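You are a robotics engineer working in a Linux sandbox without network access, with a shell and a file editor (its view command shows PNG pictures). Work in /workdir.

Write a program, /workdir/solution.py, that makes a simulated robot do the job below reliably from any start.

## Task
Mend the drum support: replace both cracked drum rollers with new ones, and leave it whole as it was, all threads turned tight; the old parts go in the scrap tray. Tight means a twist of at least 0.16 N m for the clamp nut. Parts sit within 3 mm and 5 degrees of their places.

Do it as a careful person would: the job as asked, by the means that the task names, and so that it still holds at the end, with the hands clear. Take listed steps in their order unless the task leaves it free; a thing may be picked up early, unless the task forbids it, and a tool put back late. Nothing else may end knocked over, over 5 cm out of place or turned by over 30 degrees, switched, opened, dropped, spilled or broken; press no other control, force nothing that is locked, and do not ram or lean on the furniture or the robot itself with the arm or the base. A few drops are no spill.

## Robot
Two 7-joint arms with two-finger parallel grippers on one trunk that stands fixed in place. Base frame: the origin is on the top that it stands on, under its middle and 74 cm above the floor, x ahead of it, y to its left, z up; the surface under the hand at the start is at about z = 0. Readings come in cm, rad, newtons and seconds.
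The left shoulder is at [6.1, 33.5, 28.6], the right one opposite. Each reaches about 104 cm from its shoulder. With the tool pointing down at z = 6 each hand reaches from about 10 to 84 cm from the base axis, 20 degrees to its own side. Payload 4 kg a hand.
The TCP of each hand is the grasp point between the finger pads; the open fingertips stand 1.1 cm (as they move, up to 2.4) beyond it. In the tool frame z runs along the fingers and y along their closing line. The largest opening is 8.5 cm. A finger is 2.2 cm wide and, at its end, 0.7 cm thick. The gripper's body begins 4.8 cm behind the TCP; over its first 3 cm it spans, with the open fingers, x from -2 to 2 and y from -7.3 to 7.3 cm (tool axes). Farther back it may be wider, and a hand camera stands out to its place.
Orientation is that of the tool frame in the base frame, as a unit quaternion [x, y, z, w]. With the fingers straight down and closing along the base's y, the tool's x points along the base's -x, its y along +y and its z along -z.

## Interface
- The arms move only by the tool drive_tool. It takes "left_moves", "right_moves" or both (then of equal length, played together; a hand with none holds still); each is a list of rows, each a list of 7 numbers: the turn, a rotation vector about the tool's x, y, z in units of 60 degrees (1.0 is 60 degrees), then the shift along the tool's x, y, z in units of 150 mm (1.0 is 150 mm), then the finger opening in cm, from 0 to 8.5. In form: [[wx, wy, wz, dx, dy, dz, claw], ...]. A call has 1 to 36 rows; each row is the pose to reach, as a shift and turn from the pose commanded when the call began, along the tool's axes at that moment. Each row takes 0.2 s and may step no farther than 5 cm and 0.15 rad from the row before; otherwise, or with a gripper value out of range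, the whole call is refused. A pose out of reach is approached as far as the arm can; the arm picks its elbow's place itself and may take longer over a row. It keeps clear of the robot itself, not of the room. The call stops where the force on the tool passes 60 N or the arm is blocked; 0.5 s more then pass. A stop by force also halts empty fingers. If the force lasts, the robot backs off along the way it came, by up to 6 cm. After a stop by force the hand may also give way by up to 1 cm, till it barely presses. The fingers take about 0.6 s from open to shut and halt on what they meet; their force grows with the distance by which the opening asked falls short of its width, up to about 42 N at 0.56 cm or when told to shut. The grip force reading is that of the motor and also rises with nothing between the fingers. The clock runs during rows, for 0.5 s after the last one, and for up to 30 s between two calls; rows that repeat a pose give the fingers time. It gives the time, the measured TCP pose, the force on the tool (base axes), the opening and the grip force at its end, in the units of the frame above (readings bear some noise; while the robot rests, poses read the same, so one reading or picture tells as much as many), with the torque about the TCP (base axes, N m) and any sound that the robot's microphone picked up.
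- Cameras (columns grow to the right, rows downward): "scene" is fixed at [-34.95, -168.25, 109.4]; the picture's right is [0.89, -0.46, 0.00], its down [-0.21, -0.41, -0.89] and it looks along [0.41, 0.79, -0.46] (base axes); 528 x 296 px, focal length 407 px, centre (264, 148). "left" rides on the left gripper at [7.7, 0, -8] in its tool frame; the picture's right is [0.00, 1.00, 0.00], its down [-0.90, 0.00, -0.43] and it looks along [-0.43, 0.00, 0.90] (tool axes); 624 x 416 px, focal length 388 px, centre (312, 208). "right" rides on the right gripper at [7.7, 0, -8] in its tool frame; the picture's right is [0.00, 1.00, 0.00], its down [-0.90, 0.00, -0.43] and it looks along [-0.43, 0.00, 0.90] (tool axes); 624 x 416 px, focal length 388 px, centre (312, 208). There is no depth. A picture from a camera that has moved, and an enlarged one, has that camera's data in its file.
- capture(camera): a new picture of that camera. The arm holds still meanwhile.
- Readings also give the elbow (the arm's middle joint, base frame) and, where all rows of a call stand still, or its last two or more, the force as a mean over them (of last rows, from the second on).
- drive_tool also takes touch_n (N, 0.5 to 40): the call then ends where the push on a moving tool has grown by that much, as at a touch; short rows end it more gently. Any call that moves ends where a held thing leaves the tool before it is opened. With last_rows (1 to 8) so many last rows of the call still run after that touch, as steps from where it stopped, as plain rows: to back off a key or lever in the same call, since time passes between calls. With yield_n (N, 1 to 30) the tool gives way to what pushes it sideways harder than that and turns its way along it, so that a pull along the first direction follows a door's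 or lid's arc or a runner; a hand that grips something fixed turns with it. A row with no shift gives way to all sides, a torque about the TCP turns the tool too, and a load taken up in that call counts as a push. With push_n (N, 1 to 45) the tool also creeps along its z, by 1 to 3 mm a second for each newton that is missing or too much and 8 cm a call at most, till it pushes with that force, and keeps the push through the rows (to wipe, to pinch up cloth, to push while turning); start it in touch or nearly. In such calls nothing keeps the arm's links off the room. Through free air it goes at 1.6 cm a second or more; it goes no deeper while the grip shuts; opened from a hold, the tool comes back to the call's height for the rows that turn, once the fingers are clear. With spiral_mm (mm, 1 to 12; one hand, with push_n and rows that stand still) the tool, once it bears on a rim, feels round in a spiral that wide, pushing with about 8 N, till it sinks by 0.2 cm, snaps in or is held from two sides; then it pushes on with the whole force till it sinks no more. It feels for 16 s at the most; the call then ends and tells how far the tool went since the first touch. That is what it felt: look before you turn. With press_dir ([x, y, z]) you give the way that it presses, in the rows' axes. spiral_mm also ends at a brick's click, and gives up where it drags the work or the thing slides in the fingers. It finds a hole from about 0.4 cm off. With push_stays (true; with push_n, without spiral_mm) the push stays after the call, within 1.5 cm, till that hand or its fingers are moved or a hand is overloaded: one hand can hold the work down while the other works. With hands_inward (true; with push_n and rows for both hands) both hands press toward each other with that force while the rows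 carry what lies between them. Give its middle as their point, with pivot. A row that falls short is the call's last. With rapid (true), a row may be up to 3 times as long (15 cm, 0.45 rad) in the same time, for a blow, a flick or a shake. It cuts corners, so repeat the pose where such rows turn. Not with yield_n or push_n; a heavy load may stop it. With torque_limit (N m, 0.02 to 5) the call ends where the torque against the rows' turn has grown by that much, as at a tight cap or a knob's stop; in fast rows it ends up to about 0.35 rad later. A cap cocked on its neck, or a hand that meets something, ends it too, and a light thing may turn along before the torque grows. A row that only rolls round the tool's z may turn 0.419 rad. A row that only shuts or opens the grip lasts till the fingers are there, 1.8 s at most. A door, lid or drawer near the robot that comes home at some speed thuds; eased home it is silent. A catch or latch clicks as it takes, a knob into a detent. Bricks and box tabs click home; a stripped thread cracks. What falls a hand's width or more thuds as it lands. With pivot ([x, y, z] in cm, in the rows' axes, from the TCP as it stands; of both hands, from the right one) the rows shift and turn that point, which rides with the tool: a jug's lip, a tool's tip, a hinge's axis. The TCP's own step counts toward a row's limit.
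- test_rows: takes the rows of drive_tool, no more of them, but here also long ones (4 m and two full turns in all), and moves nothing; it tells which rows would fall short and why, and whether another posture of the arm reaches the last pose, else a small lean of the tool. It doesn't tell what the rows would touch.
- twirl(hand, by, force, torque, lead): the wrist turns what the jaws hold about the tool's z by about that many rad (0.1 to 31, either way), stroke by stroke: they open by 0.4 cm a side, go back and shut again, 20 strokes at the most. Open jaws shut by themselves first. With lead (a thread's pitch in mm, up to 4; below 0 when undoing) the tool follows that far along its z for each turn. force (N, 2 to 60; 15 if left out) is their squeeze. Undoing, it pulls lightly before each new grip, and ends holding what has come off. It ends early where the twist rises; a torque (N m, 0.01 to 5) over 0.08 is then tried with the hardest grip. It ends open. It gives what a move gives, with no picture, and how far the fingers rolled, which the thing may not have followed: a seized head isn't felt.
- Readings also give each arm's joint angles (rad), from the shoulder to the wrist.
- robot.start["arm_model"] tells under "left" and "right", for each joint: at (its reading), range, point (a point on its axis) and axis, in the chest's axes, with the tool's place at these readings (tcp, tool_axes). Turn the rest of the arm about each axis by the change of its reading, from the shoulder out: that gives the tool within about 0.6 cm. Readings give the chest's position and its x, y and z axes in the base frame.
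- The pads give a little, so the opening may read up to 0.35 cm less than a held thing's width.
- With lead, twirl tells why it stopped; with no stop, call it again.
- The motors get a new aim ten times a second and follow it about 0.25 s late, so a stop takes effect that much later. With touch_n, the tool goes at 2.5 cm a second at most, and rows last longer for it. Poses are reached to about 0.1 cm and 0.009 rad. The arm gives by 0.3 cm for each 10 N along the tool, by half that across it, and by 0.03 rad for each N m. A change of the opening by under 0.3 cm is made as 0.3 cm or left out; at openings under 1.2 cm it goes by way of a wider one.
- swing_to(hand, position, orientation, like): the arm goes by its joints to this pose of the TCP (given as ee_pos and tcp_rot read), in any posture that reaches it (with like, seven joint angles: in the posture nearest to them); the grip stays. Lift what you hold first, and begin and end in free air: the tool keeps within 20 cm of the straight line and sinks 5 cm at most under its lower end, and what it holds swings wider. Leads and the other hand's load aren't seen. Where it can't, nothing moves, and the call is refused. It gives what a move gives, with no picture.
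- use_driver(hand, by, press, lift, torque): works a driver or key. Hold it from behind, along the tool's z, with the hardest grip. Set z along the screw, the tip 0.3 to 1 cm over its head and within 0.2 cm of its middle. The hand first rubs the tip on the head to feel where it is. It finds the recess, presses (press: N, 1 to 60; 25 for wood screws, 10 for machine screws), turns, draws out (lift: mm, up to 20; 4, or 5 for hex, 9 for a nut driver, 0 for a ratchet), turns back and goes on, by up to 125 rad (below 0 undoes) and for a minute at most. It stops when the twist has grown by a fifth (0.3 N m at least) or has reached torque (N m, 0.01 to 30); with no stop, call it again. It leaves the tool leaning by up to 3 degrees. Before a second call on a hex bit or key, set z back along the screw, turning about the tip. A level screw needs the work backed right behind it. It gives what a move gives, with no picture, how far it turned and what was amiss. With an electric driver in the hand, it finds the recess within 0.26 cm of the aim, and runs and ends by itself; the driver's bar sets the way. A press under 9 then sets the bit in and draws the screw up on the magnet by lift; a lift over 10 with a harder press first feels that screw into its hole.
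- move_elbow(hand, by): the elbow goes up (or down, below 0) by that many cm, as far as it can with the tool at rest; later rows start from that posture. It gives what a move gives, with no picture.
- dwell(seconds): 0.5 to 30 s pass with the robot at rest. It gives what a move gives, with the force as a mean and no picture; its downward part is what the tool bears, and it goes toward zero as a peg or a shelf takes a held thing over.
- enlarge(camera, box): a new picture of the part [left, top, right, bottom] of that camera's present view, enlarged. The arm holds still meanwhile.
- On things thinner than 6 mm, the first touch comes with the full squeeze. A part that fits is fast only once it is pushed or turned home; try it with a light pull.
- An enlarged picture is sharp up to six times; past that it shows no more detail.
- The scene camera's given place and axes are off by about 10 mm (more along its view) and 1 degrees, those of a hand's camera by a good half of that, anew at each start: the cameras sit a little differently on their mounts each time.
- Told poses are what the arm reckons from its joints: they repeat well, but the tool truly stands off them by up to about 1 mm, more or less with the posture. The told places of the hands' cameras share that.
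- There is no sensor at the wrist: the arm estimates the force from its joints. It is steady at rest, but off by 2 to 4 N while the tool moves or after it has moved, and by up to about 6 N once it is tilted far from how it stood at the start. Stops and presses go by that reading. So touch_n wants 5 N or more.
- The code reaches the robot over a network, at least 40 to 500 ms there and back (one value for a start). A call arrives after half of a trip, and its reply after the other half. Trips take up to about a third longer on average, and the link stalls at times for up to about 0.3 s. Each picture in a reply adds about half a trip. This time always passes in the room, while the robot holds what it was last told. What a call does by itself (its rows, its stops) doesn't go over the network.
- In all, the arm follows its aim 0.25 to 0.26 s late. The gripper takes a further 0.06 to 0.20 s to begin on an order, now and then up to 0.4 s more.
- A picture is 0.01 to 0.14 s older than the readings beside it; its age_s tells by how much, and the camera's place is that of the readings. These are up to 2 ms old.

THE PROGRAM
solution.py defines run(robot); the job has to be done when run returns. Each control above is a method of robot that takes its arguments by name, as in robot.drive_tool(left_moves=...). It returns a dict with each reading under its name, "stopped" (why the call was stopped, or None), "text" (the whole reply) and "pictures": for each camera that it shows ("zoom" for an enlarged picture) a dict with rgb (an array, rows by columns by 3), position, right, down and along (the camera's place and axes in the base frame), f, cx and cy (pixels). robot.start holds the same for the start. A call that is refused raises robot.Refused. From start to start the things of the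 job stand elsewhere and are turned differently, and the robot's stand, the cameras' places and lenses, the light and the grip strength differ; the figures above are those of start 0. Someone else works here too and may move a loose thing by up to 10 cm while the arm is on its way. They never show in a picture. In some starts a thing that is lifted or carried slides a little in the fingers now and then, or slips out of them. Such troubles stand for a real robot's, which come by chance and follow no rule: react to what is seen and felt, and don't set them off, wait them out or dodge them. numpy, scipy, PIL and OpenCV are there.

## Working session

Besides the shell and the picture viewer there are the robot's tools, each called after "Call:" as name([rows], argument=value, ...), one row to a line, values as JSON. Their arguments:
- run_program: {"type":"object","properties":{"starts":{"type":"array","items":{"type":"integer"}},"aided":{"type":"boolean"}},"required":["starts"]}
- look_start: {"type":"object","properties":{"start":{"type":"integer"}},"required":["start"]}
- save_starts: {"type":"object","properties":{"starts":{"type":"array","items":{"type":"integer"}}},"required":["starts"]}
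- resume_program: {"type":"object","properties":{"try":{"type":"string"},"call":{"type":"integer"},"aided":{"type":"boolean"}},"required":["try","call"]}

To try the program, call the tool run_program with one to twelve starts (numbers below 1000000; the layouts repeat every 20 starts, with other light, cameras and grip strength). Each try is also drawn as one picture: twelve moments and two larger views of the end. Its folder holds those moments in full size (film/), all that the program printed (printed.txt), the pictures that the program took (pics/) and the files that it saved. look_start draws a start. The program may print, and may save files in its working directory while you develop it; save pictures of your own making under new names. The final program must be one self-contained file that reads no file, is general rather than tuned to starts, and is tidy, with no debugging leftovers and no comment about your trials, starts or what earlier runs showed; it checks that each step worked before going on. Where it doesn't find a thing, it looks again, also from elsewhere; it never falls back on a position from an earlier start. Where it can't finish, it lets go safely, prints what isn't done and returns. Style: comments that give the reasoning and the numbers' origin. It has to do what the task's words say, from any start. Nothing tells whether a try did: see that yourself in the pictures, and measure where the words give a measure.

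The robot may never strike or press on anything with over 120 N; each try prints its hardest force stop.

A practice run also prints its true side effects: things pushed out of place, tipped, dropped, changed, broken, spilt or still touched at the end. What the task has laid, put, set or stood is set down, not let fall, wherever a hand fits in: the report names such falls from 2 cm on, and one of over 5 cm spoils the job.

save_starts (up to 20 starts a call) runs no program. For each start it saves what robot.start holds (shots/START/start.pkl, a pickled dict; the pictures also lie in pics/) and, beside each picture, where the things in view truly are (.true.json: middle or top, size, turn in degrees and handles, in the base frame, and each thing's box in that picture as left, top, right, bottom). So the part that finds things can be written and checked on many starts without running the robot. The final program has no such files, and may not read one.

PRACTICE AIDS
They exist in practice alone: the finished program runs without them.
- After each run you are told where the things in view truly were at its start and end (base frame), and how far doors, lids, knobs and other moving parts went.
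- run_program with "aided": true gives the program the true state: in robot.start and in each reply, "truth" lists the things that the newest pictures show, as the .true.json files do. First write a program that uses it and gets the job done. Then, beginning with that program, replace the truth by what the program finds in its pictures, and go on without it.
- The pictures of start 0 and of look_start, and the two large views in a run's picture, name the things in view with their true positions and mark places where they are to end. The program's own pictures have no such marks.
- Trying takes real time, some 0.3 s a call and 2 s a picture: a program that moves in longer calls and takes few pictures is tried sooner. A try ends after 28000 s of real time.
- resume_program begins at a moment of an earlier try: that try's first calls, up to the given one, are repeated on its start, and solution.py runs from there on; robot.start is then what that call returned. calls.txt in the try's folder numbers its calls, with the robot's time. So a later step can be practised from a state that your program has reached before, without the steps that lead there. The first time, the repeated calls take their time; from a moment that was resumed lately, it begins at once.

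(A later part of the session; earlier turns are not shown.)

```bash
cd /workdir; cat > cut.sh <<'EOF'
#!/bin/sh
# cut.sh RUN FROM-PATTERN [n lines] [width]
sed -n "/$2/,\$p" runs/$1/log.txt | grep -v "= fit_rims" | sed 's/{.touch_n.: 6.0} /T /; s/ J \[[^]]*\]//; s/hand out of reach, approached as far as the arm can//' | head -${3:-60} | cut -c1-${4:-190}
EOF
chmod +x cut.sh; ./cut.sh 024_start24 "> bring  cracked roller0" 110 | grep -v "drive r  t .* p \[.*, 1[03]\.[0-9]*\] .* w 5\.[78]" | head -70
```

```text
> bring  cracked roller0@[60.02, -10.02, 3.8] scrap
 > pick  cracked roller0@[60.02, -10.02, 3.8] scrap
  = plan_pick  cracked roller0@[60.02, -10.02, 3.8] scrap -> (right,[59.99, -10.05, 6.6],-21.48,0)
  > park  left
   #157 drive l  t 756.4 p [28.87, 49.49, 38.14] F [0.3, 1.1, 0.0] w 3.43 
  #158 drive r  t 760.6 p [59.78, -10.09, 15.07] F [-0.4, -0.5, -0.4] w 8.5 
  #159 drive r T t 766.9 p [59.84, -9.93, 6.59] F [0.0, -1.6, 0.1] w 8.5 
  #160 drive r  t 768.5 p [59.84, -9.94, 6.56] F [0.4, -1.6, 0.6] w 5.77 
  > leave_washer  right [59.99, -10.05, 3.8]
   #161 drive r  t 769.9 p [59.87, -9.98, 10.43] F [-1.3, -2.4, 0.5] w 0.82 ['stopped in row 5 (right hand): the held thing left the tool; the commanded pose is now the measured one']
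  < leave_washer RAISED Slipped('the cracked roller slipped out of the fingers')
 < pick RAISED Slipped('the cracked roller slipped out of the fingers')
 #162 drive r  t 771.1 p [59.87, -9.96, 10.42] F [-1.1, -1.8, -0.8] w 8.5 
 > pick  cracked roller0@[59.99, -10.05, 3.8] scrap
  = plan_pick  cracked roller0@[59.99, -10.05, 3.8] scrap -> (right,[59.99, -10.05, 6.6],-21.48,0)
  #163 drive r  t 772.9 p [59.86, -9.93, 15.06] F [0.2, -0.4, -0.4] w 8.5 
  #164 drive r  t 773.7 p [59.99, -10.06, 15.04] F [-0.7, -0.4, -0.8] w 8.5 
  #165 drive r T t 779.3 p [59.99, -10.0, 6.62] F [-0.6, -1.2, 1.2] w 8.5 
  #166 drive r  t 780.9 p [59.98, -10.0, 6.74] F [-0.1, -1.8, -0.2] w 5.77 
  > leave_washer  right [59.99, -10.05, 3.8]
   #168 V38 cracked roller[60.0, -10.0, 11.8]t0
   BRASS 0.0 [78. 70. 61.] yellower [-0.32 -0.29 -0.26]
   #175 V39 cracked roller[59.9, -10.0, 11.8]t1
   BRASS 0.0 [75. 67. 58.] yellower [-0.32 -0.28 -0.26]
   #182 V40 cracked roller[60.0, -10.0, 11.8]t1
   BRASS 0.0 [84. 76. 65.] yellower [-0.32 -0.28 -0.25]
   #189 V41 cracked roller[60.0, -10.0, 11.9]t2
   BRASS 0.0 [72. 66. 56.] yellower [-0.32 -0.29 -0.26]
   #196 V42 cracked roller[60.0, -10.0, 11.8]t2
   BRASS 0.0 [81. 73. 63.] yellower [-0.32 -0.29 -0.26]
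   #197 drive r  t 804.5 p [60.0, -10.07, 11.01] F [-0.9, -0.8, -0.6] w 5.77 
   #203 V43 cracked roller[59.9, -10.0, 11.8]t2
   BRASS 0.0 [79. 71. 61.] yellower [-0.32 -0.29 -0.25]
  #210 drive r  t 814.6 p [59.98, -10.08, 15.13] F [-0.4, -1.3, -2.6] w 5.77 
 > scrap  right cracked roller0@[59.99, -10.05, 3.8]
  #211 drive r  t 817.0 p [59.99, -28.97, 15.09] F [0.3, -0.7, -0.6] w 5.77 
  #212 V44 cracked roller[60.0, -29.0, 13.7]t2 scrap tray[60.0, -29.0, 1.5]t0
  = find_slab (V44) red [60.02, -29.02, 0.0] -> ([60.02, -29.02, 0.0],0.00,0.67)
   #213 drive r  t 819.7 p [64.17, -28.99, 15.1] F [0.0, -0.9, -1.8] w 5.77 
   #214 drive r T t 827.4 p [64.19, -28.95, 3.45] F [-0.1, -1.4, 2.5] w 5.77 ['TOUCH']
   #215 drive r T t 828.6 p [64.21, -28.98, 3.44] F [0.5, -1.0, 0.8] w 5.77 ['TOUCH']
   #216 drive r  t 829.8 p [64.21, -28.97, 3.45] F [0.9, -0.2, 0.9] w 7.18 
   #217 drive r  t 832.8 p [64.1, -29.01, 15.1] F [-0.1, -0.3, -1.2] w 7.18 
  = set_down  right [64.22, -29.02, 0.4] -30.59 -> True
  #218 drive r  t 835.0 p [59.94, -29.07, 15.0] F [1.0, -0.3, -1.3] w 8.5 
  #219 V45 cracked roller[64.3, -29.0, 2.1]t0 scrap tray[60.0, -29.0, 1.5]t0
  = find_slab (V45) red [60.02, -29.02, 0.0] -> ([60.02, -29.02, 0.0],0.00,0.63)
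  = scrapped  V45 -> ([64.37, -29.17, 0.4])
> bring  cracked roller1@[60.02, 9.98, 3.8] scrap
 > pick  cracked roller1@[60.02, 9.98, 3.8] scrap
  = plan_pick  cracked roller1@[60.02, 9.98, 3.8] scrap -> (right,[60.02, 9.96, 6.6],-6.13,0)
  #220 drive r  t 838.4 p [59.8, 9.93, 15.08] F [0.6, -0.2, 0.8] w 8.5 
  #221 drive r T t 844.0 p [59.92, 9.9, 6.71] F [-0.1, -0.7, 1.2] w 8.5 
  #222 drive r  t 845.6 p [59.91, 9.94, 6.74] F [0.3, -1.1, 0.1] w 5.77 
  > leave_washer  right [60.02, 9.96, 3.8]
   #223 drive r  t 847.1 p [59.88, 10.0, 11.41] F [0.6, 0.0, -1.4] w 0.74 ['stopped in row 6 (right hand): the held thing left the tool; the commanded pose is now the measured one']
  < leave_washer RAISED Slipped('the cracked roller slipped out of the fingers')
 < pick RAISED Slipped('the cracked roller slipped out of the fingers')
 #224 drive r  t 848.3 p [59.88, 10.02, 11.4] F [-0.8, -1.2, -0.6] w 8.5 
 > pick  cracked roller1@[60.02, 9.96, 3.8] scrap
  = plan_pick  cracked roller1@[60.02, 9.96, 3.8] scrap -> (right,[60.02, 9.96, 6.6],-6.13,0)
  #225 drive r  t 849.7 p [59.89, 10.0, 15.11] F [0.5, -0.9, -0.9] w 8.5 
  #226 drive r  t 850.5 p [59.99, 9.9, 15.06] F [-0.5, 0.0, -0.9] w 8.5 
  #227 drive r T t 856.1 p [60.03, 9.93, 6.65] F [-0.2, -0.5, 1.3] w 8.5 
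  #228 drive r  t 857.7 p [60.02, 9.94, 6.66] F [0.0, -0.8, 1.2] w 5.73 
  > leave_washer  right [60.02, 9.96, 3.8]
   INJECT cracked roller 4
   #229 drive r  t 859.9 p [60.03, 10.03, 13.0] F [-0.3, -0.3, -0.4] w 6.63 
   #230 drive r  t 861.3 p [60.07, 9.98, 12.95] F [1.7, 0.8, 0.0] w 0.74 
  < leave_washer RAISED Slipped('the cracked roller slipped out of the fingers')
```

```bash
cd /workdir && ./cut.sh 024_start57 "> bring  cracked roller0" 50 | head -60
```

```text
> bring  cracked roller0@[54.99, -5.02, 3.8] scrap
 > pick  cracked roller0@[54.99, -5.02, 3.8] scrap
  = plan_pick  cracked roller0@[54.99, -5.02, 3.8] scrap -> (right,[54.94, -5.02, 6.6],-14.75,0)
  > park  left
   #191 drive l  t 846.2 p [29.03, 49.61, 38.05] F [2.3, -2.5, -0.4] w 3.43 
  #192 drive r  t 849.9 p [54.85, -4.83, 14.9] F [-0.3, 1.7, 0.0] w 8.53 
  #193 drive r T t 855.6 p [54.79, -4.88, 6.59] F [0.2, 1.1, 1.1] w 8.53 
  #194 drive r  t 857.3 p [54.81, -4.91, 6.63] F [-0.5, 0.4, 0.8] w 5.67 
  > leave_washer  right [54.94, -5.02, 3.8]
   #195 drive r  t 859.5 p [54.8, -4.9, 13.19] F [-0.9, -0.4, -0.9] w 5.67 
   #196 V50 thrust washer[55.0, -5.0, 3.7]t0 cracked roller[55.0, -4.9, 11.8]t0
   BRASS 1.0 [78. 46.  3.] yellower [1.36 1.45 1.64]
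  #197 drive r  t 861.1 p [54.83, -4.91, 15.02] F [0.7, 0.2, -0.3] w 5.67 
 > scrap  right cracked roller0@[54.99, -5.02, 3.8]
  #198 drive r  t 863.9 p [54.87, -24.17, 15.04] F [-1.1, 0.4, -1.3] w 5.64 
  #199 V51 cracked roller[54.9, -24.4, 12.7]t0 scrap tray[55.0, -24.0, 1.5]t0
  = find_slab (V51) red [55.0, -24.27, 0.0] -> ([55.0, -24.02, 0.0],0.00,0.71)
   #200 drive r  t 867.0 p [59.04, -23.88, 14.97] F [-0.9, -1.1, -0.4] w 5.64 
   #201 drive r T t 874.4 p [58.95, -23.82, 4.24] F [-2.0, 0.1, 1.1] w 5.64 ['TOUCH']
   #202 drive r T t 875.7 p [58.97, -23.81, 4.24] F [-1.9, 0.5, 1.2] w 5.64 ['TOUCH']
   #203 drive r  t 878.6 p [58.96, -23.86, 14.97] F [0.5, 0.6, -0.2] w 5.64 
  = set_down  right [59.2, -24.02, 0.4] -24.87 -> False
  #204 drive r  t 881.2 p [55.03, -23.96, 14.98] F [0.1, 1.0, -0.3] w 5.64 
  #205 V52 cracked roller[55.1, -24.3, 12.7]t0 scrap tray[55.0, -24.0, 1.5]t0
  = find_slab (V52) red [55.0, -24.02, 0.0] -> ([55.0, -24.02, 0.0],0.00,0.69)
   #206 drive r  t 884.3 p [59.08, -23.95, 15.0] F [-0.8, -0.1, -1.6] w 5.64 
   #207 drive r T t 891.7 p [59.09, -23.93, 4.26] F [-0.2, -1.1, 0.5] w 5.64 ['TOUCH']
   #208 drive r T t 893.0 p [59.09, -23.95, 4.26] F [-0.1, -1.4, 1.0] w 5.64 ['TOUCH']
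   #209 drive r  t 895.9 p [59.05, -23.88, 14.95] F [0.3, 0.7, -0.1] w 5.64 
  = set_down  right [59.2, -24.02, 0.4] -24.87 -> False
  #210 drive r  t 898.5 p [54.96, -23.96, 14.96] F [1.2, -0.1, -1.3] w 5.64 
  #211 V53 cracked roller[55.0, -24.1, 12.6]t0 scrap tray[55.0, -24.0, 1.5]t0
  = find_slab (V53) red [55.0, -24.02, 0.0] -> ([55.0, -24.02, 0.0],0.00,0.70)
   #212 drive r  t 901.7 p [59.01, -23.9, 14.92] F [-0.2, 1.0, -1.2] w 5.64 
   #213 drive r T t 909.0 p [59.02, -23.89, 4.26] F [-1.5, -0.7, 0.3] w 5.64 ['TOUCH']
   #214 drive r T t 910.3 p [59.03, -23.89, 4.26] F [-1.6, -0.4, 0.7] w 5.64 ['TOUCH']
   #215 drive r  t 913.3 p [59.02, -23.89, 15.01] F [-0.4, 0.7, -1.8] w 5.64 
  = set_down  right [59.2, -24.02, 0.4] -24.87 -> False
  #216 drive r  t 915.8 p [55.0, -24.01, 14.94] F [-0.1, 0.3, 0.1] w 5.64 
  #217 V54 cracked roller[55.0, -24.2, 12.7]t0 scrap tray[55.1, -24.0, 1.5]t0
  = find_slab (V54) red [55.0, -24.02, 0.0] -> ([55.0, -24.02, 0.0],0.00,0.71)
   #218 drive r  t 919.0 p [59.06, -23.94, 14.98] F [-0.7, 0.0, -0.4] w 5.64 
   #219 drive r T t 926.4 p [59.06, -23.96, 4.25] F [-2.0, 1.0, 1.3] w 5.64 ['TOUCH']
   #220 drive r T t 927.6 p [59.06, -23.96, 4.25] F [-2.4, 1.1, 1.2] w 5.64 ['TOUCH']
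   #221 drive r  t 930.6 p [59.07, -24.01, 15.01] F [-0.9, 0.8, 0.3] w 5.64 
  = set_down  right [59.2, -24.02, 0.4] -24.87 -> False
 < scrap RAISED Trouble('the cracked roller could not be set down in the tray')
< bring RAISED Trouble('the cracked roller could not be set down in the tray')
> withdraw 
 > set_aside  right cracked roller0@[54.99, -5.02, 3.8] aside
```

```bash
cd /workdir && cat t10.py; python t10.py 2>&1 | tail -30; ./cut.sh 024_start42 "INJECT" 42 220 | grep -v "V[0-9]*$" | grep -v "drive [lr]  t.* p \[[^]]*3[34]\.[0-9]*\] "
```

```text
from off import *
import re,sys
# in-hand state from truth at every view with a load
for f in sorted(glob.glob(f'runs/{sys.argv[1]}*/log.pkl')):
    o=[]
    for i,r in enumerate(pickle.load(open(f,'rb'))['views']):
        if not len(r['load']) or not r['truth']: continue
        v=mkview(r);lo,hi=r['load'][0];c=(lo+hi)/2
        P=[(v.tool.T@(np.array(t['centre'])-v.tcp+v.arm.table*UP)-c,t) for t in r['truth'] if 'centre' in t]
        d,t=min(P,key=lambda p:norm(p[0]))
        if abs(d[0])>.25 or abs(d[2])>.15 or t.get('tilt',0)>1: o.append(f"V{i} {t['name'][-7:]} x{d[0]:.2f} z{d[2]:.2f} t{t.get('tilt')}")
    print(f.split('/')[1],' | '.join(o))
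Traceback (most recent call last):
  File "/workdir/t10.py", line 4, in <module>
    for f in sorted(glob.glob(f'runs/{sys.argv[1]}*/log.pkl')):
                                      ~~~~~~~~^^^
IndexError: list index out of range
  INJECT clamp nut 3.5
  #114 drive l  t 628.7 p [55.08, 4.95, 18.89] F [-0.1, -0.9, -0.8] w 3.32 
  #115 drive l  t 630.1 p [55.06, 4.98, 18.94] F [0.8, 0.1, -0.5] w 0.0 
 < unscrew RAISED Slipped('the clamp nut slipped out of the fingers')
 #116 drive l  t 631.9 p [55.06, 4.98, 18.93] F [0.9, 0.2, -0.7] w 8.48 
 > search  clamp nut1@[55.06, 4.97, 0.0]
   #117 drive l  t 636.5 p [50.58, 5.41, 25.82] F [0.9, 0.7, -0.5] w 8.48 
   #118 drive l  t 641.1 p [46.04, 5.81, 32.76] F [2.1, -1.2, 0.4] w 8.48 
   = fit_outline (V38,V39,V40,V41,V42,V43) clamp nut [55.03, 4.99, 11.0] -> (0.54,[55.03, 4.99, 10.85],0,0)
   = fit_outline (V38,V39,V40,V41,V42,V43) clamp nut [59.31, 17.02, 0.25] -> (0.19,[59.46, 17.47, 0.7],0,0)
   = fit_outline (V38,V39,V40,V41,V42,V43) clamp nut [61.51, 19.74, 2.0] -> (0.25,[61.06, 19.59, 1.25],0,0)
   = fit_outline (V38,V39,V40,V41,V42,V43) clamp nut [58.42, 20.65, 3.0] -> (0.26,[58.27, 20.2, 2.25],0,0)
   = fit_outline (V38,V39,V41,V42,V43) clamp nut [55.79, -14.24, 1.25] -> (0.16,[55.64, -14.69, 0.8],0,0)
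   = fit_outline (V38,V39,V40,V41,V42,V43) clamp nut [56.66, 6.17, 0.25] -> (0.21,[56.21, 6.62, 0.7],0,0)
  = make_out  clamp nut1@[55.06, 4.97, 0.0] [55.06, 4.97, 0.0] -> ([55.03, 4.99, 10.85],0,0)
 FOUND clamp nut1@[55.03, 4.99, 10.05] fitted True tilt 0 head 0 TRUE [55.0, 5.0, 10.7]t0y42.0
 > unscrew  clamp nut1@[55.03, 4.99, 10.05]
  = plan_pick  clamp nut1@[55.03, 4.99, 10.05] aside -> (left,[55.02, 4.99, 12.75],14.77,0)
  #131 drive l  t 665.3 p [55.08, 9.13, 22.96] F [1.0, -0.3, 2.2] w 4.6 
  #132 drive l  t 668.7 p [55.03, 5.04, 15.04] F [0.5, 1.1, 1.1] w 4.6 
  #133 drive l T t 670.7 p [55.04, 5.03, 12.81] F [-1.0, -1.0, 1.0] w 4.6 
  #134 twirl l {'by': -20, 'lead': -1.25, 'force': 40} t 720.5 p [55.01, 5.01, 13.02] F [-0.3, 0.4, 1.1] w 3.72 ['fingers rolled: -5.428', 'strokes: 6', 'stopped: it turns too hard, or the strokes slip, at about 0.83 N m
  #135 twirl l {'by': -20, 'lead': -1.25, 'force': 40} t 767.8 p [54.95, 5.08, 13.0] F [0.3, 0.5, 0.4] w 3.84 ['fingers rolled: -2.897', 'strokes: 6', 'stopped: it turns too hard, or the strokes slip, at about 0.80 N m']
  #136 twirl l {'by': -20, 'lead': -1.25, 'force': 40} t 814.3 p [55.01, 5.02, 13.09] F [-0.5, 0.2, -0.2] w 3.88 ['fingers rolled: -2.112', 'strokes: 6', 'stopped: it turns too hard, or the strokes slip, at about 0.83 N 
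  #137 twirl l {'by': -20, 'lead': -1.25, 'force': 40} t 884.6 p [54.99, 5.04, 13.34] F [0.7, -1.0, 0.7] w 3.88 ['fingers rolled: -12.409', 'strokes: 6']
  #138 twirl l {'by': -20, 'lead': -1.25, 'force': 40} t 961.9 p [55.03, 5.03, 13.41] F [0.1, 1.1, 1.6] w 3.72 ['fingers rolled: -6.196', 'strokes: 7']
  = plan_pick  clamp nut1@[55.03, 4.99, 10.05] aside -> (left,[55.02, 4.99, 12.75],14.77,0)
  #139 drive l  t 963.0 p [55.04, 5.03, 15.03] F [0.3, -0.9, -0.5] w 4.6 
  #140 drive l  t 967.2 p [55.03, 5.02, 15.02] F [0.4, -0.2, 0.9] w 4.6 
  #141 drive l T t 969.2 p [55.08, 4.99, 12.78] F [0.7, 0.4, 0.7] w 4.6 
```

```bash
cd /workdir && ./cut.sh 024_start53 "INJECT" 140 200 | grep -v "V[0-9]*$\|fit_outline" | grep -v "drive [lr]  t.* p \[[^]]*3[34]\.[0-9]*\] " | head -48; echo; ./cut.sh 024_start27 "> bring  clamp nut1" 22 260 | tail -14
```

```text
  INJECT clamp nut 5
  #113 drive l  t 640.4 p [60.03, 4.98, 20.19] F [-0.7, 1.6, -2.1] w 3.29 
  #114 drive l  t 641.8 p [60.03, 4.96, 20.23] F [-0.9, 1.6, -2.1] w 0.0 
 < unscrew RAISED Slipped('the clamp nut slipped out of the fingers')
 #115 drive l  t 643.6 p [60.03, 4.96, 20.23] F [-0.8, 1.7, -2.1] w 8.52 
 > search  clamp nut1@[60.01, 4.97, 0.0]
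   #116 drive l  t 648.2 p [55.46, 5.18, 26.59] F [-0.7, 1.6, -2.4] w 8.52 
   #117 drive l  t 652.9 p [50.94, 5.37, 32.86] F [-1.3, 0.8, -1.4] w 8.52 
  = make_out  clamp nut1@[60.01, 4.97, 0.0] [60.01, 4.97, 0.0] -> ([60.08, 4.96, 10.6],0,0)
 FOUND clamp nut1@[60.08, 4.96, 9.8] fitted True tilt 0 head 0 TRUE [60.0, 5.0, 10.7]t0y54.0
 > unscrew  clamp nut1@[60.08, 4.96, 9.8]
  = plan_pick  clamp nut1@[60.08, 4.96, 9.8] aside -> (left,[60.05, 4.93, 12.5],17.10,0)
  #130 drive l  t 676.5 p [59.85, 8.84, 22.61] F [-0.5, 1.2, -1.3] w 4.63 
  #131 drive l  t 679.7 p [60.02, 4.87, 15.11] F [-1.0, 1.0, -0.7] w 4.63 
  #132 drive l T t 681.9 p [60.06, 4.81, 12.64] F [-1.7, 1.2, -1.3] w 4.63 
  #133 twirl l {'by': -20, 'lead': -1.25, 'force': 40} t 724.4 p [60.1, 4.98, 12.83] F [-1.1, 0.5, -1.0] w 3.79 ['fingers rolled: -5.672', 'strokes: 5', 'stopped: it turns too hard, or the strokes sli
  #134 twirl l {'by': -20, 'lead': -1.25, 'force': 40} t 763.0 p [59.94, 4.93, 12.83] F [-0.9, 0.7, -1.7] w 3.79 ['fingers rolled: -2.496', 'strokes: 5', 'stopped: it turns too hard, or the strokes sl
  #135 twirl l {'by': -20, 'lead': -1.25, 'force': 40} t 826.8 p [60.06, 4.97, 12.94] F [-0.9, 0.9, -2.1] w 3.76 ['fingers rolled: -5.445', 'strokes: 8', 'stopped: it turns too hard, or the strokes sl
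  #136 twirl l {'by': -20, 'lead': -1.25, 'force': 40} t 897.0 p [60.02, 4.94, 13.16] F [-1.1, 0.6, -1.7] w 3.89 ['fingers rolled: -11.886', 'strokes: 6']
  #137 twirl l {'by': -20, 'lead': -1.25, 'force': 40} t 960.7 p [59.98, 4.97, 13.33] F [-0.1, 0.4, -0.8] w 3.89 ['fingers rolled: -9.442', 'strokes: 5']
  = plan_pick  clamp nut1@[60.08, 4.96, 9.8] aside -> (left,[60.05, 4.93, 12.5],17.10,0)
  #138 drive l  t 961.7 p [59.99, 5.03, 15.14] F [-0.2, 1.7, -2.0] w 4.56 
  #139 drive l  t 966.5 p [60.05, 4.97, 15.14] F [-0.6, -0.2, -1.8] w 4.56 
  #140 drive l  t 971.0 p [60.04, 4.96, 15.12] F [-1.0, 1.1, -1.7] w 4.56 
  #141 drive l T t 973.2 p [60.03, 4.93, 12.63] F [-1.1, 1.0, -0.5] w 4.56 
  #142 twirl l {'by': -20, 'lead': -1.25, 'force': 40} t 993.5 p [60.18, 4.82, 13.2] F [-1.7, 1.0, -2.8] w 2.4 ['fingers rolled: -5.428', 'strokes: 3', 'stopped: it has come off its thread and is stil
  INJECT clamp nut 4
  #143 drive l  t 995.7 p [60.21, 4.85, 19.49] F [-1.0, 0.4, -2.4] w 3.29 
  #144 drive l  t 997.1 p [60.21, 4.82, 19.5] F [-1.4, 0.0, -2.3] w 0.0 
 < unscrew RAISED Slipped('the clamp nut slipped out of the fingers')
 #145 drive l  t 998.9 p [60.21, 4.82, 19.5] F [-1.4, 0.0, -2.2] w 8.52 
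 > search  clamp nut1@[60.2, 4.82, 0.0]
   #146 drive l  t 1003.7 p [55.48, 5.1, 26.48] F [-0.8, 0.7, -1.5] w 8.52 
  = make_out  clamp nut1@[60.2, 4.82, 0.0] [60.2, 4.82, 0.0] -> ([60.12, 4.92, 10.75],0,0)
 FOUND clamp nut1@[60.12, 4.92, 9.95] fitted True tilt 0 head 0 TRUE [60.0, 5.0, 10.7]t0y157.0
 > unscrew  clamp nut1@[60.12, 4.92, 9.95]
  = plan_pick  clamp nut1@[60.12, 4.92, 9.95] aside -> (left,[60.05, 4.93, 12.65],17.10,0)
  #160 drive l  t 1030.8 p [59.95, 8.8, 22.53] F [-1.3, 0.1, -0.9] w 4.63 
  #161 drive l  t 1034.1 p [60.01, 4.93, 15.0] F [-1.5, 0.4, -1.5] w 4.63 
  #162 drive l T t 1036.2 p [60.04, 4.87, 12.71] F [-1.0, 0.8, -0.4] w 4.63 
  #163 twirl l {'by': -20, 'lead': -1.25, 'force': 40} t 1112.3 p [59.97, 4.89, 13.0] F [-0.5, 1.8, -1.3] w 3.89 ['fingers rolled: -12.147', 'strokes: 8']
  #164 twirl l {'by': -20, 'lead': -1.25, 'force': 40} t 1178.1 p [60.06, 4.97, 13.03] F [-0.5, 1.4, -2.9] w 3.67 ['fingers rolled: -6.091', 'strokes: 8']
  #165 twirl l {'by': -20, 'lead': -1.25, 'force': 40} t 1216.3 p [60.08, 5.04, 13.08] F [-0.1, 0.6, -0.6] w 3.72 ['fingers rolled: -2.583', 'strokes: 5', 'stopped: it turns too hard, or the strokes s
  #166 twirl l {'by': -20, 'lead': -1.25, 'force': 40} t 1276.4 p [60.07, 4.97, 13.18] F [-0.8, -0.3, -1.3] w 3.89 ['fingers rolled: -4.782', 'strokes: 8', 'stopped: it turns too hard, or the strokes 
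  #167 twirl l {'by': -20, 'lead': -1.25, 'force': 40} t 1316.9 p [60.04, 4.97, 13.19] F [-1.2, 0.7, -2.5] w 3.84 ['fingers rolled: -3.368', 'strokes: 5', 'stopped: it turns too hard, or the strokes s
  = plan_pick  clamp nut1@[60.12, 4.92, 9.95] aside -> (left,[60.05, 4.93, 12.65],17.10,0)
  #168 drive l  t 1318.1 p [60.08, 4.94, 15.19] F [-1.1, 0.7, -1.8] w 4.63 
  #169 drive l  t 1322.7 p [60.13, 5.01, 15.1] F [0.0, 0.3, -2.3] w 4.63 

  #126 twirl r {'by': -20, 'lead': -1.25, 'force': 40} t 509.6 p [28.35, 21.24, 12.11] F [-0.8, 0.6, 0.9] w 3.61 ['fingers rolled: -10.315', 'strokes: 5']
  #127 twirl r {'by': -20, 'lead': -1.25, 'force': 40} t 581.8 p [28.32, 21.19, 12.4] F [-0.7, 1.1, 0.6] w 3.61 ['fingers rolled: -12.566', 'strokes: 5']
  #128 twirl r {'by': -20, 'lead': -1.25, 'force': 40} t 653.0 p [28.34, 21.19, 12.65] F [-0.7, 0.0, 1.1] w 3.61 ['fingers rolled: -12.566', 'strokes: 5']
  #129 twirl r {'by': -20, 'lead': -1.25, 'force': 40} t 672.4 p [28.4, 21.19, 13.21] F [-0.8, 0.2, -0.4] w 2.41 ['fingers rolled: -3.142', 'strokes: 2', 'stopped: it has come off its thread and is still held']
  #130 drive r  t 673.5 p [28.35, 21.19, 15.02] F [0.5, 1.6, 0.0] w 2.41 
 > set_aside  right clamp nut1@[28.4, 21.2, 9.1] aside
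   #131 drive r  t 675.3 p [6.95, 21.62, 15.14] F [-0.3, 0.5, 0.3] w 2.41 ['right : row 6 (row 6: the arm would meet the other arm; short by 1.6 cm and 0.017 rad)']
   #132 drive r  t 676.1 p [7.0, 21.61, 15.03] F [0.2, 0.0, 0.5] w 2.41 ['right : row 1 (row 1: the arm would meet the other arm; short by 1.5 cm and 0.017 rad)']
   #133 drive r  t 676.8 p [7.01, 21.61, 15.04] F [0.2, -0.1, 0.5] w 2.41 ['right : row 1 (row 1: the arm would meet the other arm; short by 1.6 cm and 0.017 rad)']
   #134 drive r  t 677.6 p [7.01, 21.61, 15.04] F [0.3, -0.1, 0.5] w 2.41 ['right : row 1 (row 1: the arm would meet the other arm; short by 1.6 cm and 0.017 rad)']
   #135 drive r  t 678.4 p [7.01, 21.61, 15.04] F [0.3, -0.1, 0.5] w 2.41 ['right : row 1 (row 1: the arm would meet the other arm; short by 1.6 cm and 0.017 rad)']
   #136 drive r  t 679.1 p [7.01, 21.61, 15.04] F [0.2, -0.1, 0.5] w 2.41 ['right : row 1 (row 1: the arm would meet the other arm; short by 1.6 cm and 0.017 rad)']
  < set_down RAISED Stuck('the right hand did not get to [ 5.4 21.6 15. ]')
 < set_aside RAISED Stuck('the right hand did not get to [ 5.4 21.6 15. ]')
```

```bash
cd /workdir && wc -l src/*.py && cat src/a_head.py src/b_see.py
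```

```text
  143 src/a_head.py
  232 src/b_see.py
  178 src/c_arm.py
  138 src/d_room.py
  636 src/e_job.py
   30 src/y_state.py
   74 src/z_dev.py
   25 src/z_inject.py
 1456 total
"""Replace both rollers of the drum support.

Each axle carries, from the top: clamp nut, tie bar, spacer, roller, thrust washer.  The nuts,
the bar and the spacers are laid on bare spots of the table, the cracked rollers go into the
scrap tray, and the stack is built up again on the new rollers.  The washers stay where they are.

Lengths are in cm and angles in degrees.  Heights count from the table.  The support's own frame
has u along the bar (to the robot's left) and n across it (away from the robot).  Only the shapes
of the parts and of the hand are built in; every place comes from the pictures and from touch.
"""
import itertools
from contextlib import suppress
from dataclasses import dataclass, replace

import cv2
import numpy as np
from scipy import ndimage
from scipy.optimize import least_squares
from scipy.spatial.transform import Rotation

UP = np.array([0.0, 0.0, 1.0])
CIRCLE = np.array([(np.cos(a), np.sin(a), 0.0) for a in np.arange(64) * np.pi / 32])

# The support's dimensions.
AXLE_U = (-10.0, 10.0)
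TIP_Z = 11.05           # top of the M8 studs
PITCH = 1.25            # mm, M8
THREAD_START = 9.9      # a loose nut's foot rests here, 6.4 turns above the bar
PLATE_Z = 2.3
PLATE = [(-15, -4.5), (15, -4.5), (15, 4.5), (4, 9.4), (-4, 9.4), (-15, 4.5)]
BATTENS = [[(s * 11.5, -7.1), (s * 15, -7.1), (s * 15, 7.1), (s * 11.5, 7.1)] for s in (-1, 1)]
PULLEY_N, PULLEY_RADIUS, PULLEY_Z = 6.2, 2.2, 6.0
BAR_LENGTH = 23.2
TRAY_SIZE = (19.0, 13.0, 3.0)
TRAY_FLOOR = 0.4
LEAFLET_SLOPE, LEAFLET_Z = 2.0, 26.5    # it leans back behind the support

# The robot's dimensions.
CAMERA_AT = np.array([7.7, 0.0, -8.05])
CAMERA_AXES = np.array([[0, 1, 0], [-0.9027, 0, -0.4302], [-0.4302, 0, 0.9027]]).T
FOCAL, PICTURE = 388.0, np.array([624.0, 416.0])
WRIST = 31.0            # from the wrist's centre to the TCP
REACH = (27.6, 72.4)    # shoulder to wrist, a little short of the folded and the stretched arm

TRAVEL_Z = 15.0         # a held part hangs 2.8 below the TCP at most, so it clears the studs
SURVEY_Z = 34.0         # the fingers clear the leaflet
TOUCH = 6.0             # N; the force reading wanders by up to 4 N while the arm moves
TIGHT = 0.3             # N m; about twice the 0.16 asked for, as the reading is rough
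CLEAR = 0.7             # edges of a part score 0.8 or more, wood grain 0.3
BAR_OFFSET = 3.0        # gripped this far off its middle, one hole lies right under the camera


@dataclass(frozen=True)
class Kind:
    """The shape and looks of a part, and how it is gripped."""
    name: str
    radius: float       # half of the width between the fingers
    height: float
    seat: float         # height of its foot on the axle
    grip: float         # TCP above its foot: the fingertips then end just above the foot
    opening: float      # of the fingers on the way to it
    side: str           # the colour of its side
    bands: tuple        # (inner radius, outer radius, colour, present) as seen from above
    rims: tuple         # its sharp circles: (radius, depth below its top, whether all of it shows)


NUT = Kind("clamp nut", 1.28, 1.6, 9.1, 2.7, 4.6, "black",
           ((0.6, 1.15, "black", True), (1.8, 2.3, "black", False)),
           ((0.425, 0, True), (1.25, 0, True), (1.25, 1.6, False)))
SPACER = Kind("spacer", 1.1, 1.4, 6.8, 2.65, 4.4, "pale",
              ((0.7, 1.05, "pale", True), (1.7, 2.2, "pale", False)),
              ((0.65, 0, True), (1.1, 0, True), (1.1, 1.4, False)))
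ROLLER_RIMS = ((0.66, 0, True), (1.2, 0, True), (1.95, 0.3, True))
NEW_ROLLER = Kind("new roller", 2.87, 3.0, 3.8, 2.8, 8.5, "black",
                  ((0.8, 1.7, "blue", True), (2.2, 2.7, "black", True)), ROLLER_RIMS)
OLD_ROLLER = Kind("cracked roller", 2.87, 3.0, 3.8, 2.8, 8.5, "brown",
                  ((0.8, 1.7, "amber", True), (2.2, 2.7, "amber", False)), ROLLER_RIMS)
BAR = Kind("tie bar", 1.3, 0.9, 8.2, 2.55, 4.6, "orange", (), ((0.5, 0, True),))
# A stud with its nut on: the flat tip, where it leaves the nut, and the nut's top.
STUD_RIMS = ((0.32, 0, True), (0.4, 0.35, False), (1.25, 0.35, True))


class Trouble(Exception):
    """A step did not work out."""


class Stuck(Trouble):
    """A hand fell short of where it was sent."""


class Slipped(Trouble):
    """The part is not between the fingers any more."""


def norm(vector):
    return float(np.linalg.norm(vector))


def level_vector(heading):
    return np.array([np.cos(np.radians(heading)), np.sin(np.radians(heading)), 0.0])


def heading_of(vector):
    return float(np.degrees(np.arctan2(vector[1], vector[0])))


def at_height(point, z):
    return np.array([point[0], point[1], z], float)


def nearest_turn(angle, wish, period=360.0):
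    """The angle, give or take whole periods, that lies nearest to the wish."""
    return wish + (angle - wish + period / 2) % period - period / 2


def tool_axes(yaw, lean=0.0):
    """Fingers down; the camera looks along the heading `yaw`, and `lean` raises it."""
    return Rotation.from_euler("ZY", [yaw, 180 + lean], degrees=True).as_matrix()


def level_grid(centre, span, step):
    """Points on a level square about the centre."""
    ticks = np.arange(-round(span / step), round(span / step) + 1) * step
    x, y = np.meshgrid(ticks, ticks, indexing="ij")
    return np.stack([x, y, np.zeros_like(x)], -1) + centre


def hand_boxes(opening):
    """The hand as boxes (low corner, high corner) in the tool's frame; the fingers come first."""
    half = opening / 2
    tip = np.interp(opening, [2.6, 4.5, 5.8, 8.5], [2.4, 2.2, 1.97, 1.1])
    side = max(half + 3.2, 6.3)
    return np.array([
        [(-1.1, half, tip - 4), (1.1, half + 1.1, tip)],
        [(-1.1, -half - 1.1, tip - 4), (1.1, -half, tip)],
        [(-1.8, half, -9.5), (1.8, side, tip - 3.8)],           # linkages
        [(-1.8, -side, -9.5), (1.8, -half, tip - 3.8)],
        [(-2, -4, -10), (2, 4, -4.8)],                          # palm
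        [(-5.7, -1.7, -12.5), (10.3, 1.7, -8)],                 # camera and its mount
        [(3, -4.7, -17), (8, 4.7, -14)],                        # housing at the wrist
        [(-3.8, -3.8, -WRIST), (3.8, 3.8, -10)]])


# ------------------------------------------------------------------------------------------ seeing

class View:
    """A picture from a hand's camera.  It follows that arm's calibration as that improves."""

    def __init__(self, arm, picture):
        self.arm = arm
        self.tcp = arm.told_position
        # The camera's axes are told with more digits than the tool's.
        told = np.stack([picture["right"], picture["down"], picture["along"]], 1)
        self.tool = told @ CAMERA_AXES.T
        self.focal, self.centre = picture["f"], np.array([picture["cx"], picture["cy"]])
        self.rgb = cv2.GaussianBlur(np.asarray(picture["rgb"], np.float32), (0, 0), 0.8)
        self.fingers = hand_boxes(arm.width)[:4]
        self.load = arm.load_boxes()
        self.masks = self.classify()

    def classify(self):
        """Colour masks.  Log ratios don't depend on the light's strength, and comparing with
        the table's wood takes out the camera's colour cast."""
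        red, green, blue = np.moveaxis(np.log(self.rgb + 4), -1, 0)
        tone = np.stack([red - green, green - blue, (red + green + blue) / 3], -1)
        woody = np.all((tone > (0.0, 0.2, 4.2)) & (tone < (0.42, 0.62, 6)), -1)
        if woody.mean() > 0.25 and self.focal < 1.2 * FOCAL:
            # Paper in warm light can pass for pale wood, so the warmer pixels count.
            woody &= red - blue > np.percentile((red - blue)[woody], 85) - 0.25
            self.arm.wood = np.median(tone[woody], 0)
        redder, yellower, lighter = np.moveaxis(tone - self.arm.wood, -1, 0)
        warmer = redder + yellower
        # Glare adds white, which leaves this hue alone: 0.08 the tray, 0.32 the bar, 0.52 old hubs.
        hue = (self.rgb[..., 1] - self.rgb[..., 2]) / np.maximum(np.ptp(self.rgb, axis=-1), 1)
        return {
            "wood": (abs(redder) < 0.17) & (abs(yellower) < 0.2) & (warmer > -0.22)
            & (lighter > -0.8),
            "pale": (warmer < -0.22) & (warmer > -1.0) & (lighter > -0.3),
            "black": (warmer < -0.1) & (lighter < -0.6) | (lighter < -1.8),
            "brown": (warmer > -0.15) & (lighter < -0.5),
            "blue": blue - red > 0.45,
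            "brass": yellower > 0.12,
            "amber": (redder > 0.08) & (warmer > 0.3) & (hue > 0.36),
            "orange": (redder > 0.2) & (hue > 0.18) & (hue < 0.44) & (lighter > -1.8),
            "red": (redder > 0.35) & (hue < 0.18)}

    def local(self, points):
        return (points - self.tcp + self.arm.table * UP) @ self.tool

    def eye(self):
        return self.tcp - self.arm.table * UP + self.tool @ (CAMERA_AT + self.arm.mount[:3])

    def pixels(self, points, mount=None):
        mount = self.arm.mount if mount is None else mount
        rays = camera_rays(self.local(points), mount)
        return rays[..., :2] / np.maximum(rays[..., 2:], 0.1) * self.focal + self.centre

    def sample(self, image, points):
        pixels = (self.pixels(points) - 0.5).astype(np.float32)
        rows = pixels.reshape(-1, pixels.shape[-2], 2)
        values = cv2.remap(image, rows, None, cv2.INTER_LINEAR, borderMode=cv2.BORDER_REPLICATE)
        return values.reshape(*points.shape[:-1], *image.shape[2:])

    def shows(self, points, past_load=True):
        """Which points lie in the picture and aren't behind a finger or the held part."""
        pixels = self.pixels(points)
        seen = np.all((pixels > 1) & (pixels < np.array(self.rgb.shape[1::-1]) - 1), -1)
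        eye = CAMERA_AT + self.arm.mount[:3]
        rays = self.local(points) - eye + 1e-9
        for low, high in [*self.fingers, *(self.load if past_load else [])]:
            a, b = (low - 0.15 - eye) / rays, (high + 0.15 - eye) / rays
            seen &= np.minimum(a, b).max(-1) > np.minimum(np.maximum(a, b).min(-1), 1)
        return seen

    def colour(self, name, points):
        return self.sample(self.masks[name].astype(np.float32), points) > 0.5


def camera_rays(local, mount):
    """From the tool's frame to the camera's; `mount` is the shift and turn of its mounting."""
    return (local - CAMERA_AT - mount[:3]) @ CAMERA_AXES @ Rotation.from_rotvec(mount[3:]).as_matrix()


def find_round(view, kind, around, span):
    """Where the colours of a round part show, standing at the height of `around`; best first."""
    step = 0.15
    middle = (kind.height - 0.7) * UP       # its sides and hollows show too, below its top
    margin = kind.bands[-1][1] + step
    grid = level_grid(around + middle, span + margin, step)
    seen = view.shows(grid).astype(np.float32)
    radii = np.linalg.norm(level_grid(np.zeros(3), margin, step), axis=-1)
    score = np.ones(seen.shape)
    for inner, outer, colour, present in kind.bands:
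        band = ((radii >= inner) & (radii <= outer)).astype(np.float32)
        band /= band.sum()
        agrees = (view.colour(colour, grid) == present) * seen
        # Up to a quarter of a band may be hidden at no cost.
        score *= cv2.filter2D(agrees, -1, band) / np.maximum(cv2.filter2D(seen, -1, band), 0.75)
    score = ndimage.gaussian_filter(score, 1.0)
    peaks = (score > 0.55) & (score == ndimage.maximum_filter(score, int(3 * kind.radius / step)))
    peaks &= np.linalg.norm((grid - around)[..., :2], axis=-1) < span
    return list(grid[peaks][np.argsort(-score[peaks])] - middle)


def fit_rims(view, top, rims, span=0.75):
    """Shift a set of level circles till they lie on the picture's edges.

    Returns the middle of the top and how clear the edges are.  The contrast is averaged over
    sectors and its root is taken, so an edge that goes all round beats a strong piece of one."""
    outward = CIRCLE.reshape(-1, 4, 3)
    toward_eye = at_height(view.eye() - top, 0) / norm(view.eye() - top)
    points, normals = [], []
    for radius, depth, whole in rims:
        circle = outward * radius - depth * UP
        usable = view.shows(top + circle, past_load=False).all(-1)
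        if not whole:       # of a foot, only the side toward the camera shows
            usable &= (outward @ toward_eye).min(-1) > 0.1
        points.append(circle[usable])
        normals.append(outward[usable])
    points, normals = np.concatenate(points), np.concatenate(normals)
    if len(points) < 8:
        return top, 0.0
    image = np.sqrt(view.rgb)
    for reach, step, gap in ((span, 0.05, 0.06), (0.07, 0.007, 0.03)):
        centres = level_grid(top, reach, step).reshape(-1, 1, 3)
        inside, outside = (view.sample(image, centres + (points + side * normals).reshape(-1, 3))
                           for side in (-gap, gap))
        contrast = (inside - outside).reshape(len(centres), -1, 4, 3).mean(2)
        score = np.sqrt(np.sqrt((contrast ** 2).mean(-1))).mean(-1)
        top = centres[score.argmax(), 0]
    return top, float(score.max())


def fit_outline(views, kind, guess):
    """Match a round part's outline in several views, standing or lying on its side.

    Returns a score, the part's middle, and the tilt and heading of its axis.  The score is the
    share of the colours' variance about the outline that lies between its inside and outside."""
    length = min(kind.height, 2.3)      # a roller's tyre is narrower than its hub
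    poses = [(0, 0), *((90, heading) for heading in range(0, 180, 10))]
    centres = guess + 0.15 * (np.indices((7, 7, 9)).reshape(3, -1).T - (3, 3, 5))
    scales = np.array([0.7, 0.88, 1.12, 1.4])[:, None, None]
    scores, clarities = np.zeros((len(poses), len(centres))), []
    for view in views:
        own = view.masks[kind.side] | view.masks[kind.bands[0][2]]
        warmth = view.rgb[..., 0] - view.rgb[..., 2]
        image = np.stack([view.rgb.mean(-1), 3 * warmth, 120 * own], -1).astype(np.float32)
        ways = Rotation.align_vectors([view.eye() - guess], [UP])[0].apply(CIRCLE[::2])
        for score, (tilt, heading) in zip(scores, poses):
            # In each direction, the outline is the nearest of the lines that touch the cylinder.
            along = np.minimum(abs(ways @ (level_vector(heading) if tilt else UP)), 1)
            touching = 0.97 * kind.radius * np.sqrt(1 - along ** 2) + length / 2 * along
            outline = ways * (touching / np.maximum(ways @ ways.T, 1e-3)).min(1)[:, None]
            values = view.sample(image, centres[:, None, None] + scales * outline)
            step = (values[:, :2].mean((1, 2)) - values[:, 2:].mean((1, 2))) / 2
            score += (step ** 2).sum(-1) / (values.var((1, 2)).sum(-1) + 1) / len(views)
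        clarities.append(fit_rims(view, guess + kind.height / 2 * UP, kind.rims, 0.6)[1])
    # An old tyre is as brown as the table, but the rims of a standing part tell too.
    scores[0] += max(0, np.median(clarities) - 0.25 - scores[0].max())
    pose, centre = np.unravel_index(scores.argmax(), scores.shape)
    return float(scores.max()), centres[centre], *poses[pose]


def find_slab(views, colour, size, around, span):
    """Match a block of one colour that lies at the height of `around`.

    Returns its middle, the heading of its length and the share of it that shows the colour.
    Only within the true outline do both the foot's plane and the top's plane show that colour."""
    step = 0.25
    length, width, height = size
    grid = level_grid(around, span + length / 2, step)
    votes = np.zeros(grid.shape[:2], np.float32)
    for view in views:
        top = grid + height * UP
        matches = view.colour(colour, grid) & view.colour(colour, top)
        votes += (view.shows(grid) & view.shows(top)) * np.where(matches, 1, -1)
    votes = np.sign(votes)
    patch = level_grid(np.zeros(3), np.hypot(length, width) / 2, step)
    best = (-np.inf, around, 0.0)
    for heading in np.arange(0, 180, 2.0):
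        block = ((abs(patch @ level_vector(heading)) < length / 2)
                 & (abs(patch @ level_vector(heading + 90)) < width / 2)).astype(np.float32)
        score = cv2.filter2D(votes, -1, block / block.sum(), borderType=cv2.BORDER_CONSTANT)
        if score.max() > best[0]:
            best = (score.max(), grid.reshape(-1, 3)[score.argmax()], heading)
    return best[1], best[2], float(best[0])


def find_marks(view, kind, around, span):
    """Points on the rays to what may be a round part's middle, or to the ends of the bar."""
    if kind is not BAR:
        tipped = replace(kind, bands=((0, 0.45 * kind.radius, kind.side, True),
                                      (1.45 * kind.radius, 1.8 * kind.radius, kind.side, False)))
        flat = find_round(view, kind, around, span)
        others = [a for a in find_round(view, tipped, around, span)
                  if all(norm(a - b) > kind.radius for b in flat)]
        return [at + (kind.height - 0.7) * UP for at in flat + others]
    grid = level_grid(around, span + BAR_LENGTH / 2, 0.2)
    labels, _ = ndimage.label(view.colour(kind.side, grid) & view.shows(grid))
    marks = []
    for label in np.flatnonzero(np.bincount(labels.ravel())[1:] > 300) + 1:     # a fifth of the bar
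        points = grid[labels == label]
        along = points @ np.linalg.eigh(np.cov(points.T))[1][:, -1]
        marks += [points[along < along.min() + 0.8].mean(0), points[along > along.max() - 0.8].mean(0)]
    return marks


def cross_rays(views, kind, around, span):
    """Where the rays to those marks cross, at any height; the best supported places first."""
    rays = np.array([(view.eye(), mark) for view in views
                     for mark in find_marks(view, kind, around, span)]).reshape(-1, 2, 3)
    eyes, slopes = rays[:, 0], rays[:, 1] - rays[:, 0]
    crossings = []
    for z in np.arange(0.25, TIP_Z + 2, 0.25):
        points = eyes + slopes * ((z - eyes[:, 2]) / slopes[:, 2])[:, None]
        near = np.exp(-((points[:, None] - points) ** 2).sum(-1) / 0.8 ** 2)
        crossings += zip(near.sum(1), near @ points / near.sum(1)[:, None])
    places = []
    for votes, point in sorted(crossings, key=lambda crossing: -crossing[0]):
        if votes > 1.6 and all(norm((point - place)[:2]) > 2 for place in places):
            places.append(point)
    return places


def find_studs(view):
    """The support shows as two black nuts one axle distance apart with the orange bar between."""
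    nuts = find_round(view, NUT, at_height(view.tcp, NUT.seat), 45)
    for a, b in itertools.combinations(nuts, 2):
        between = a + np.linspace(0.15, 0.85, 30)[:, None] * (b - a)
        if (abs(norm(b - a) - (AXLE_U[1] - AXLE_U[0])) < 1.5
                and view.colour("orange", between).mean() > 0.7):
            return at_height(a, TIP_Z), at_height(b, TIP_Z)
    return None
```

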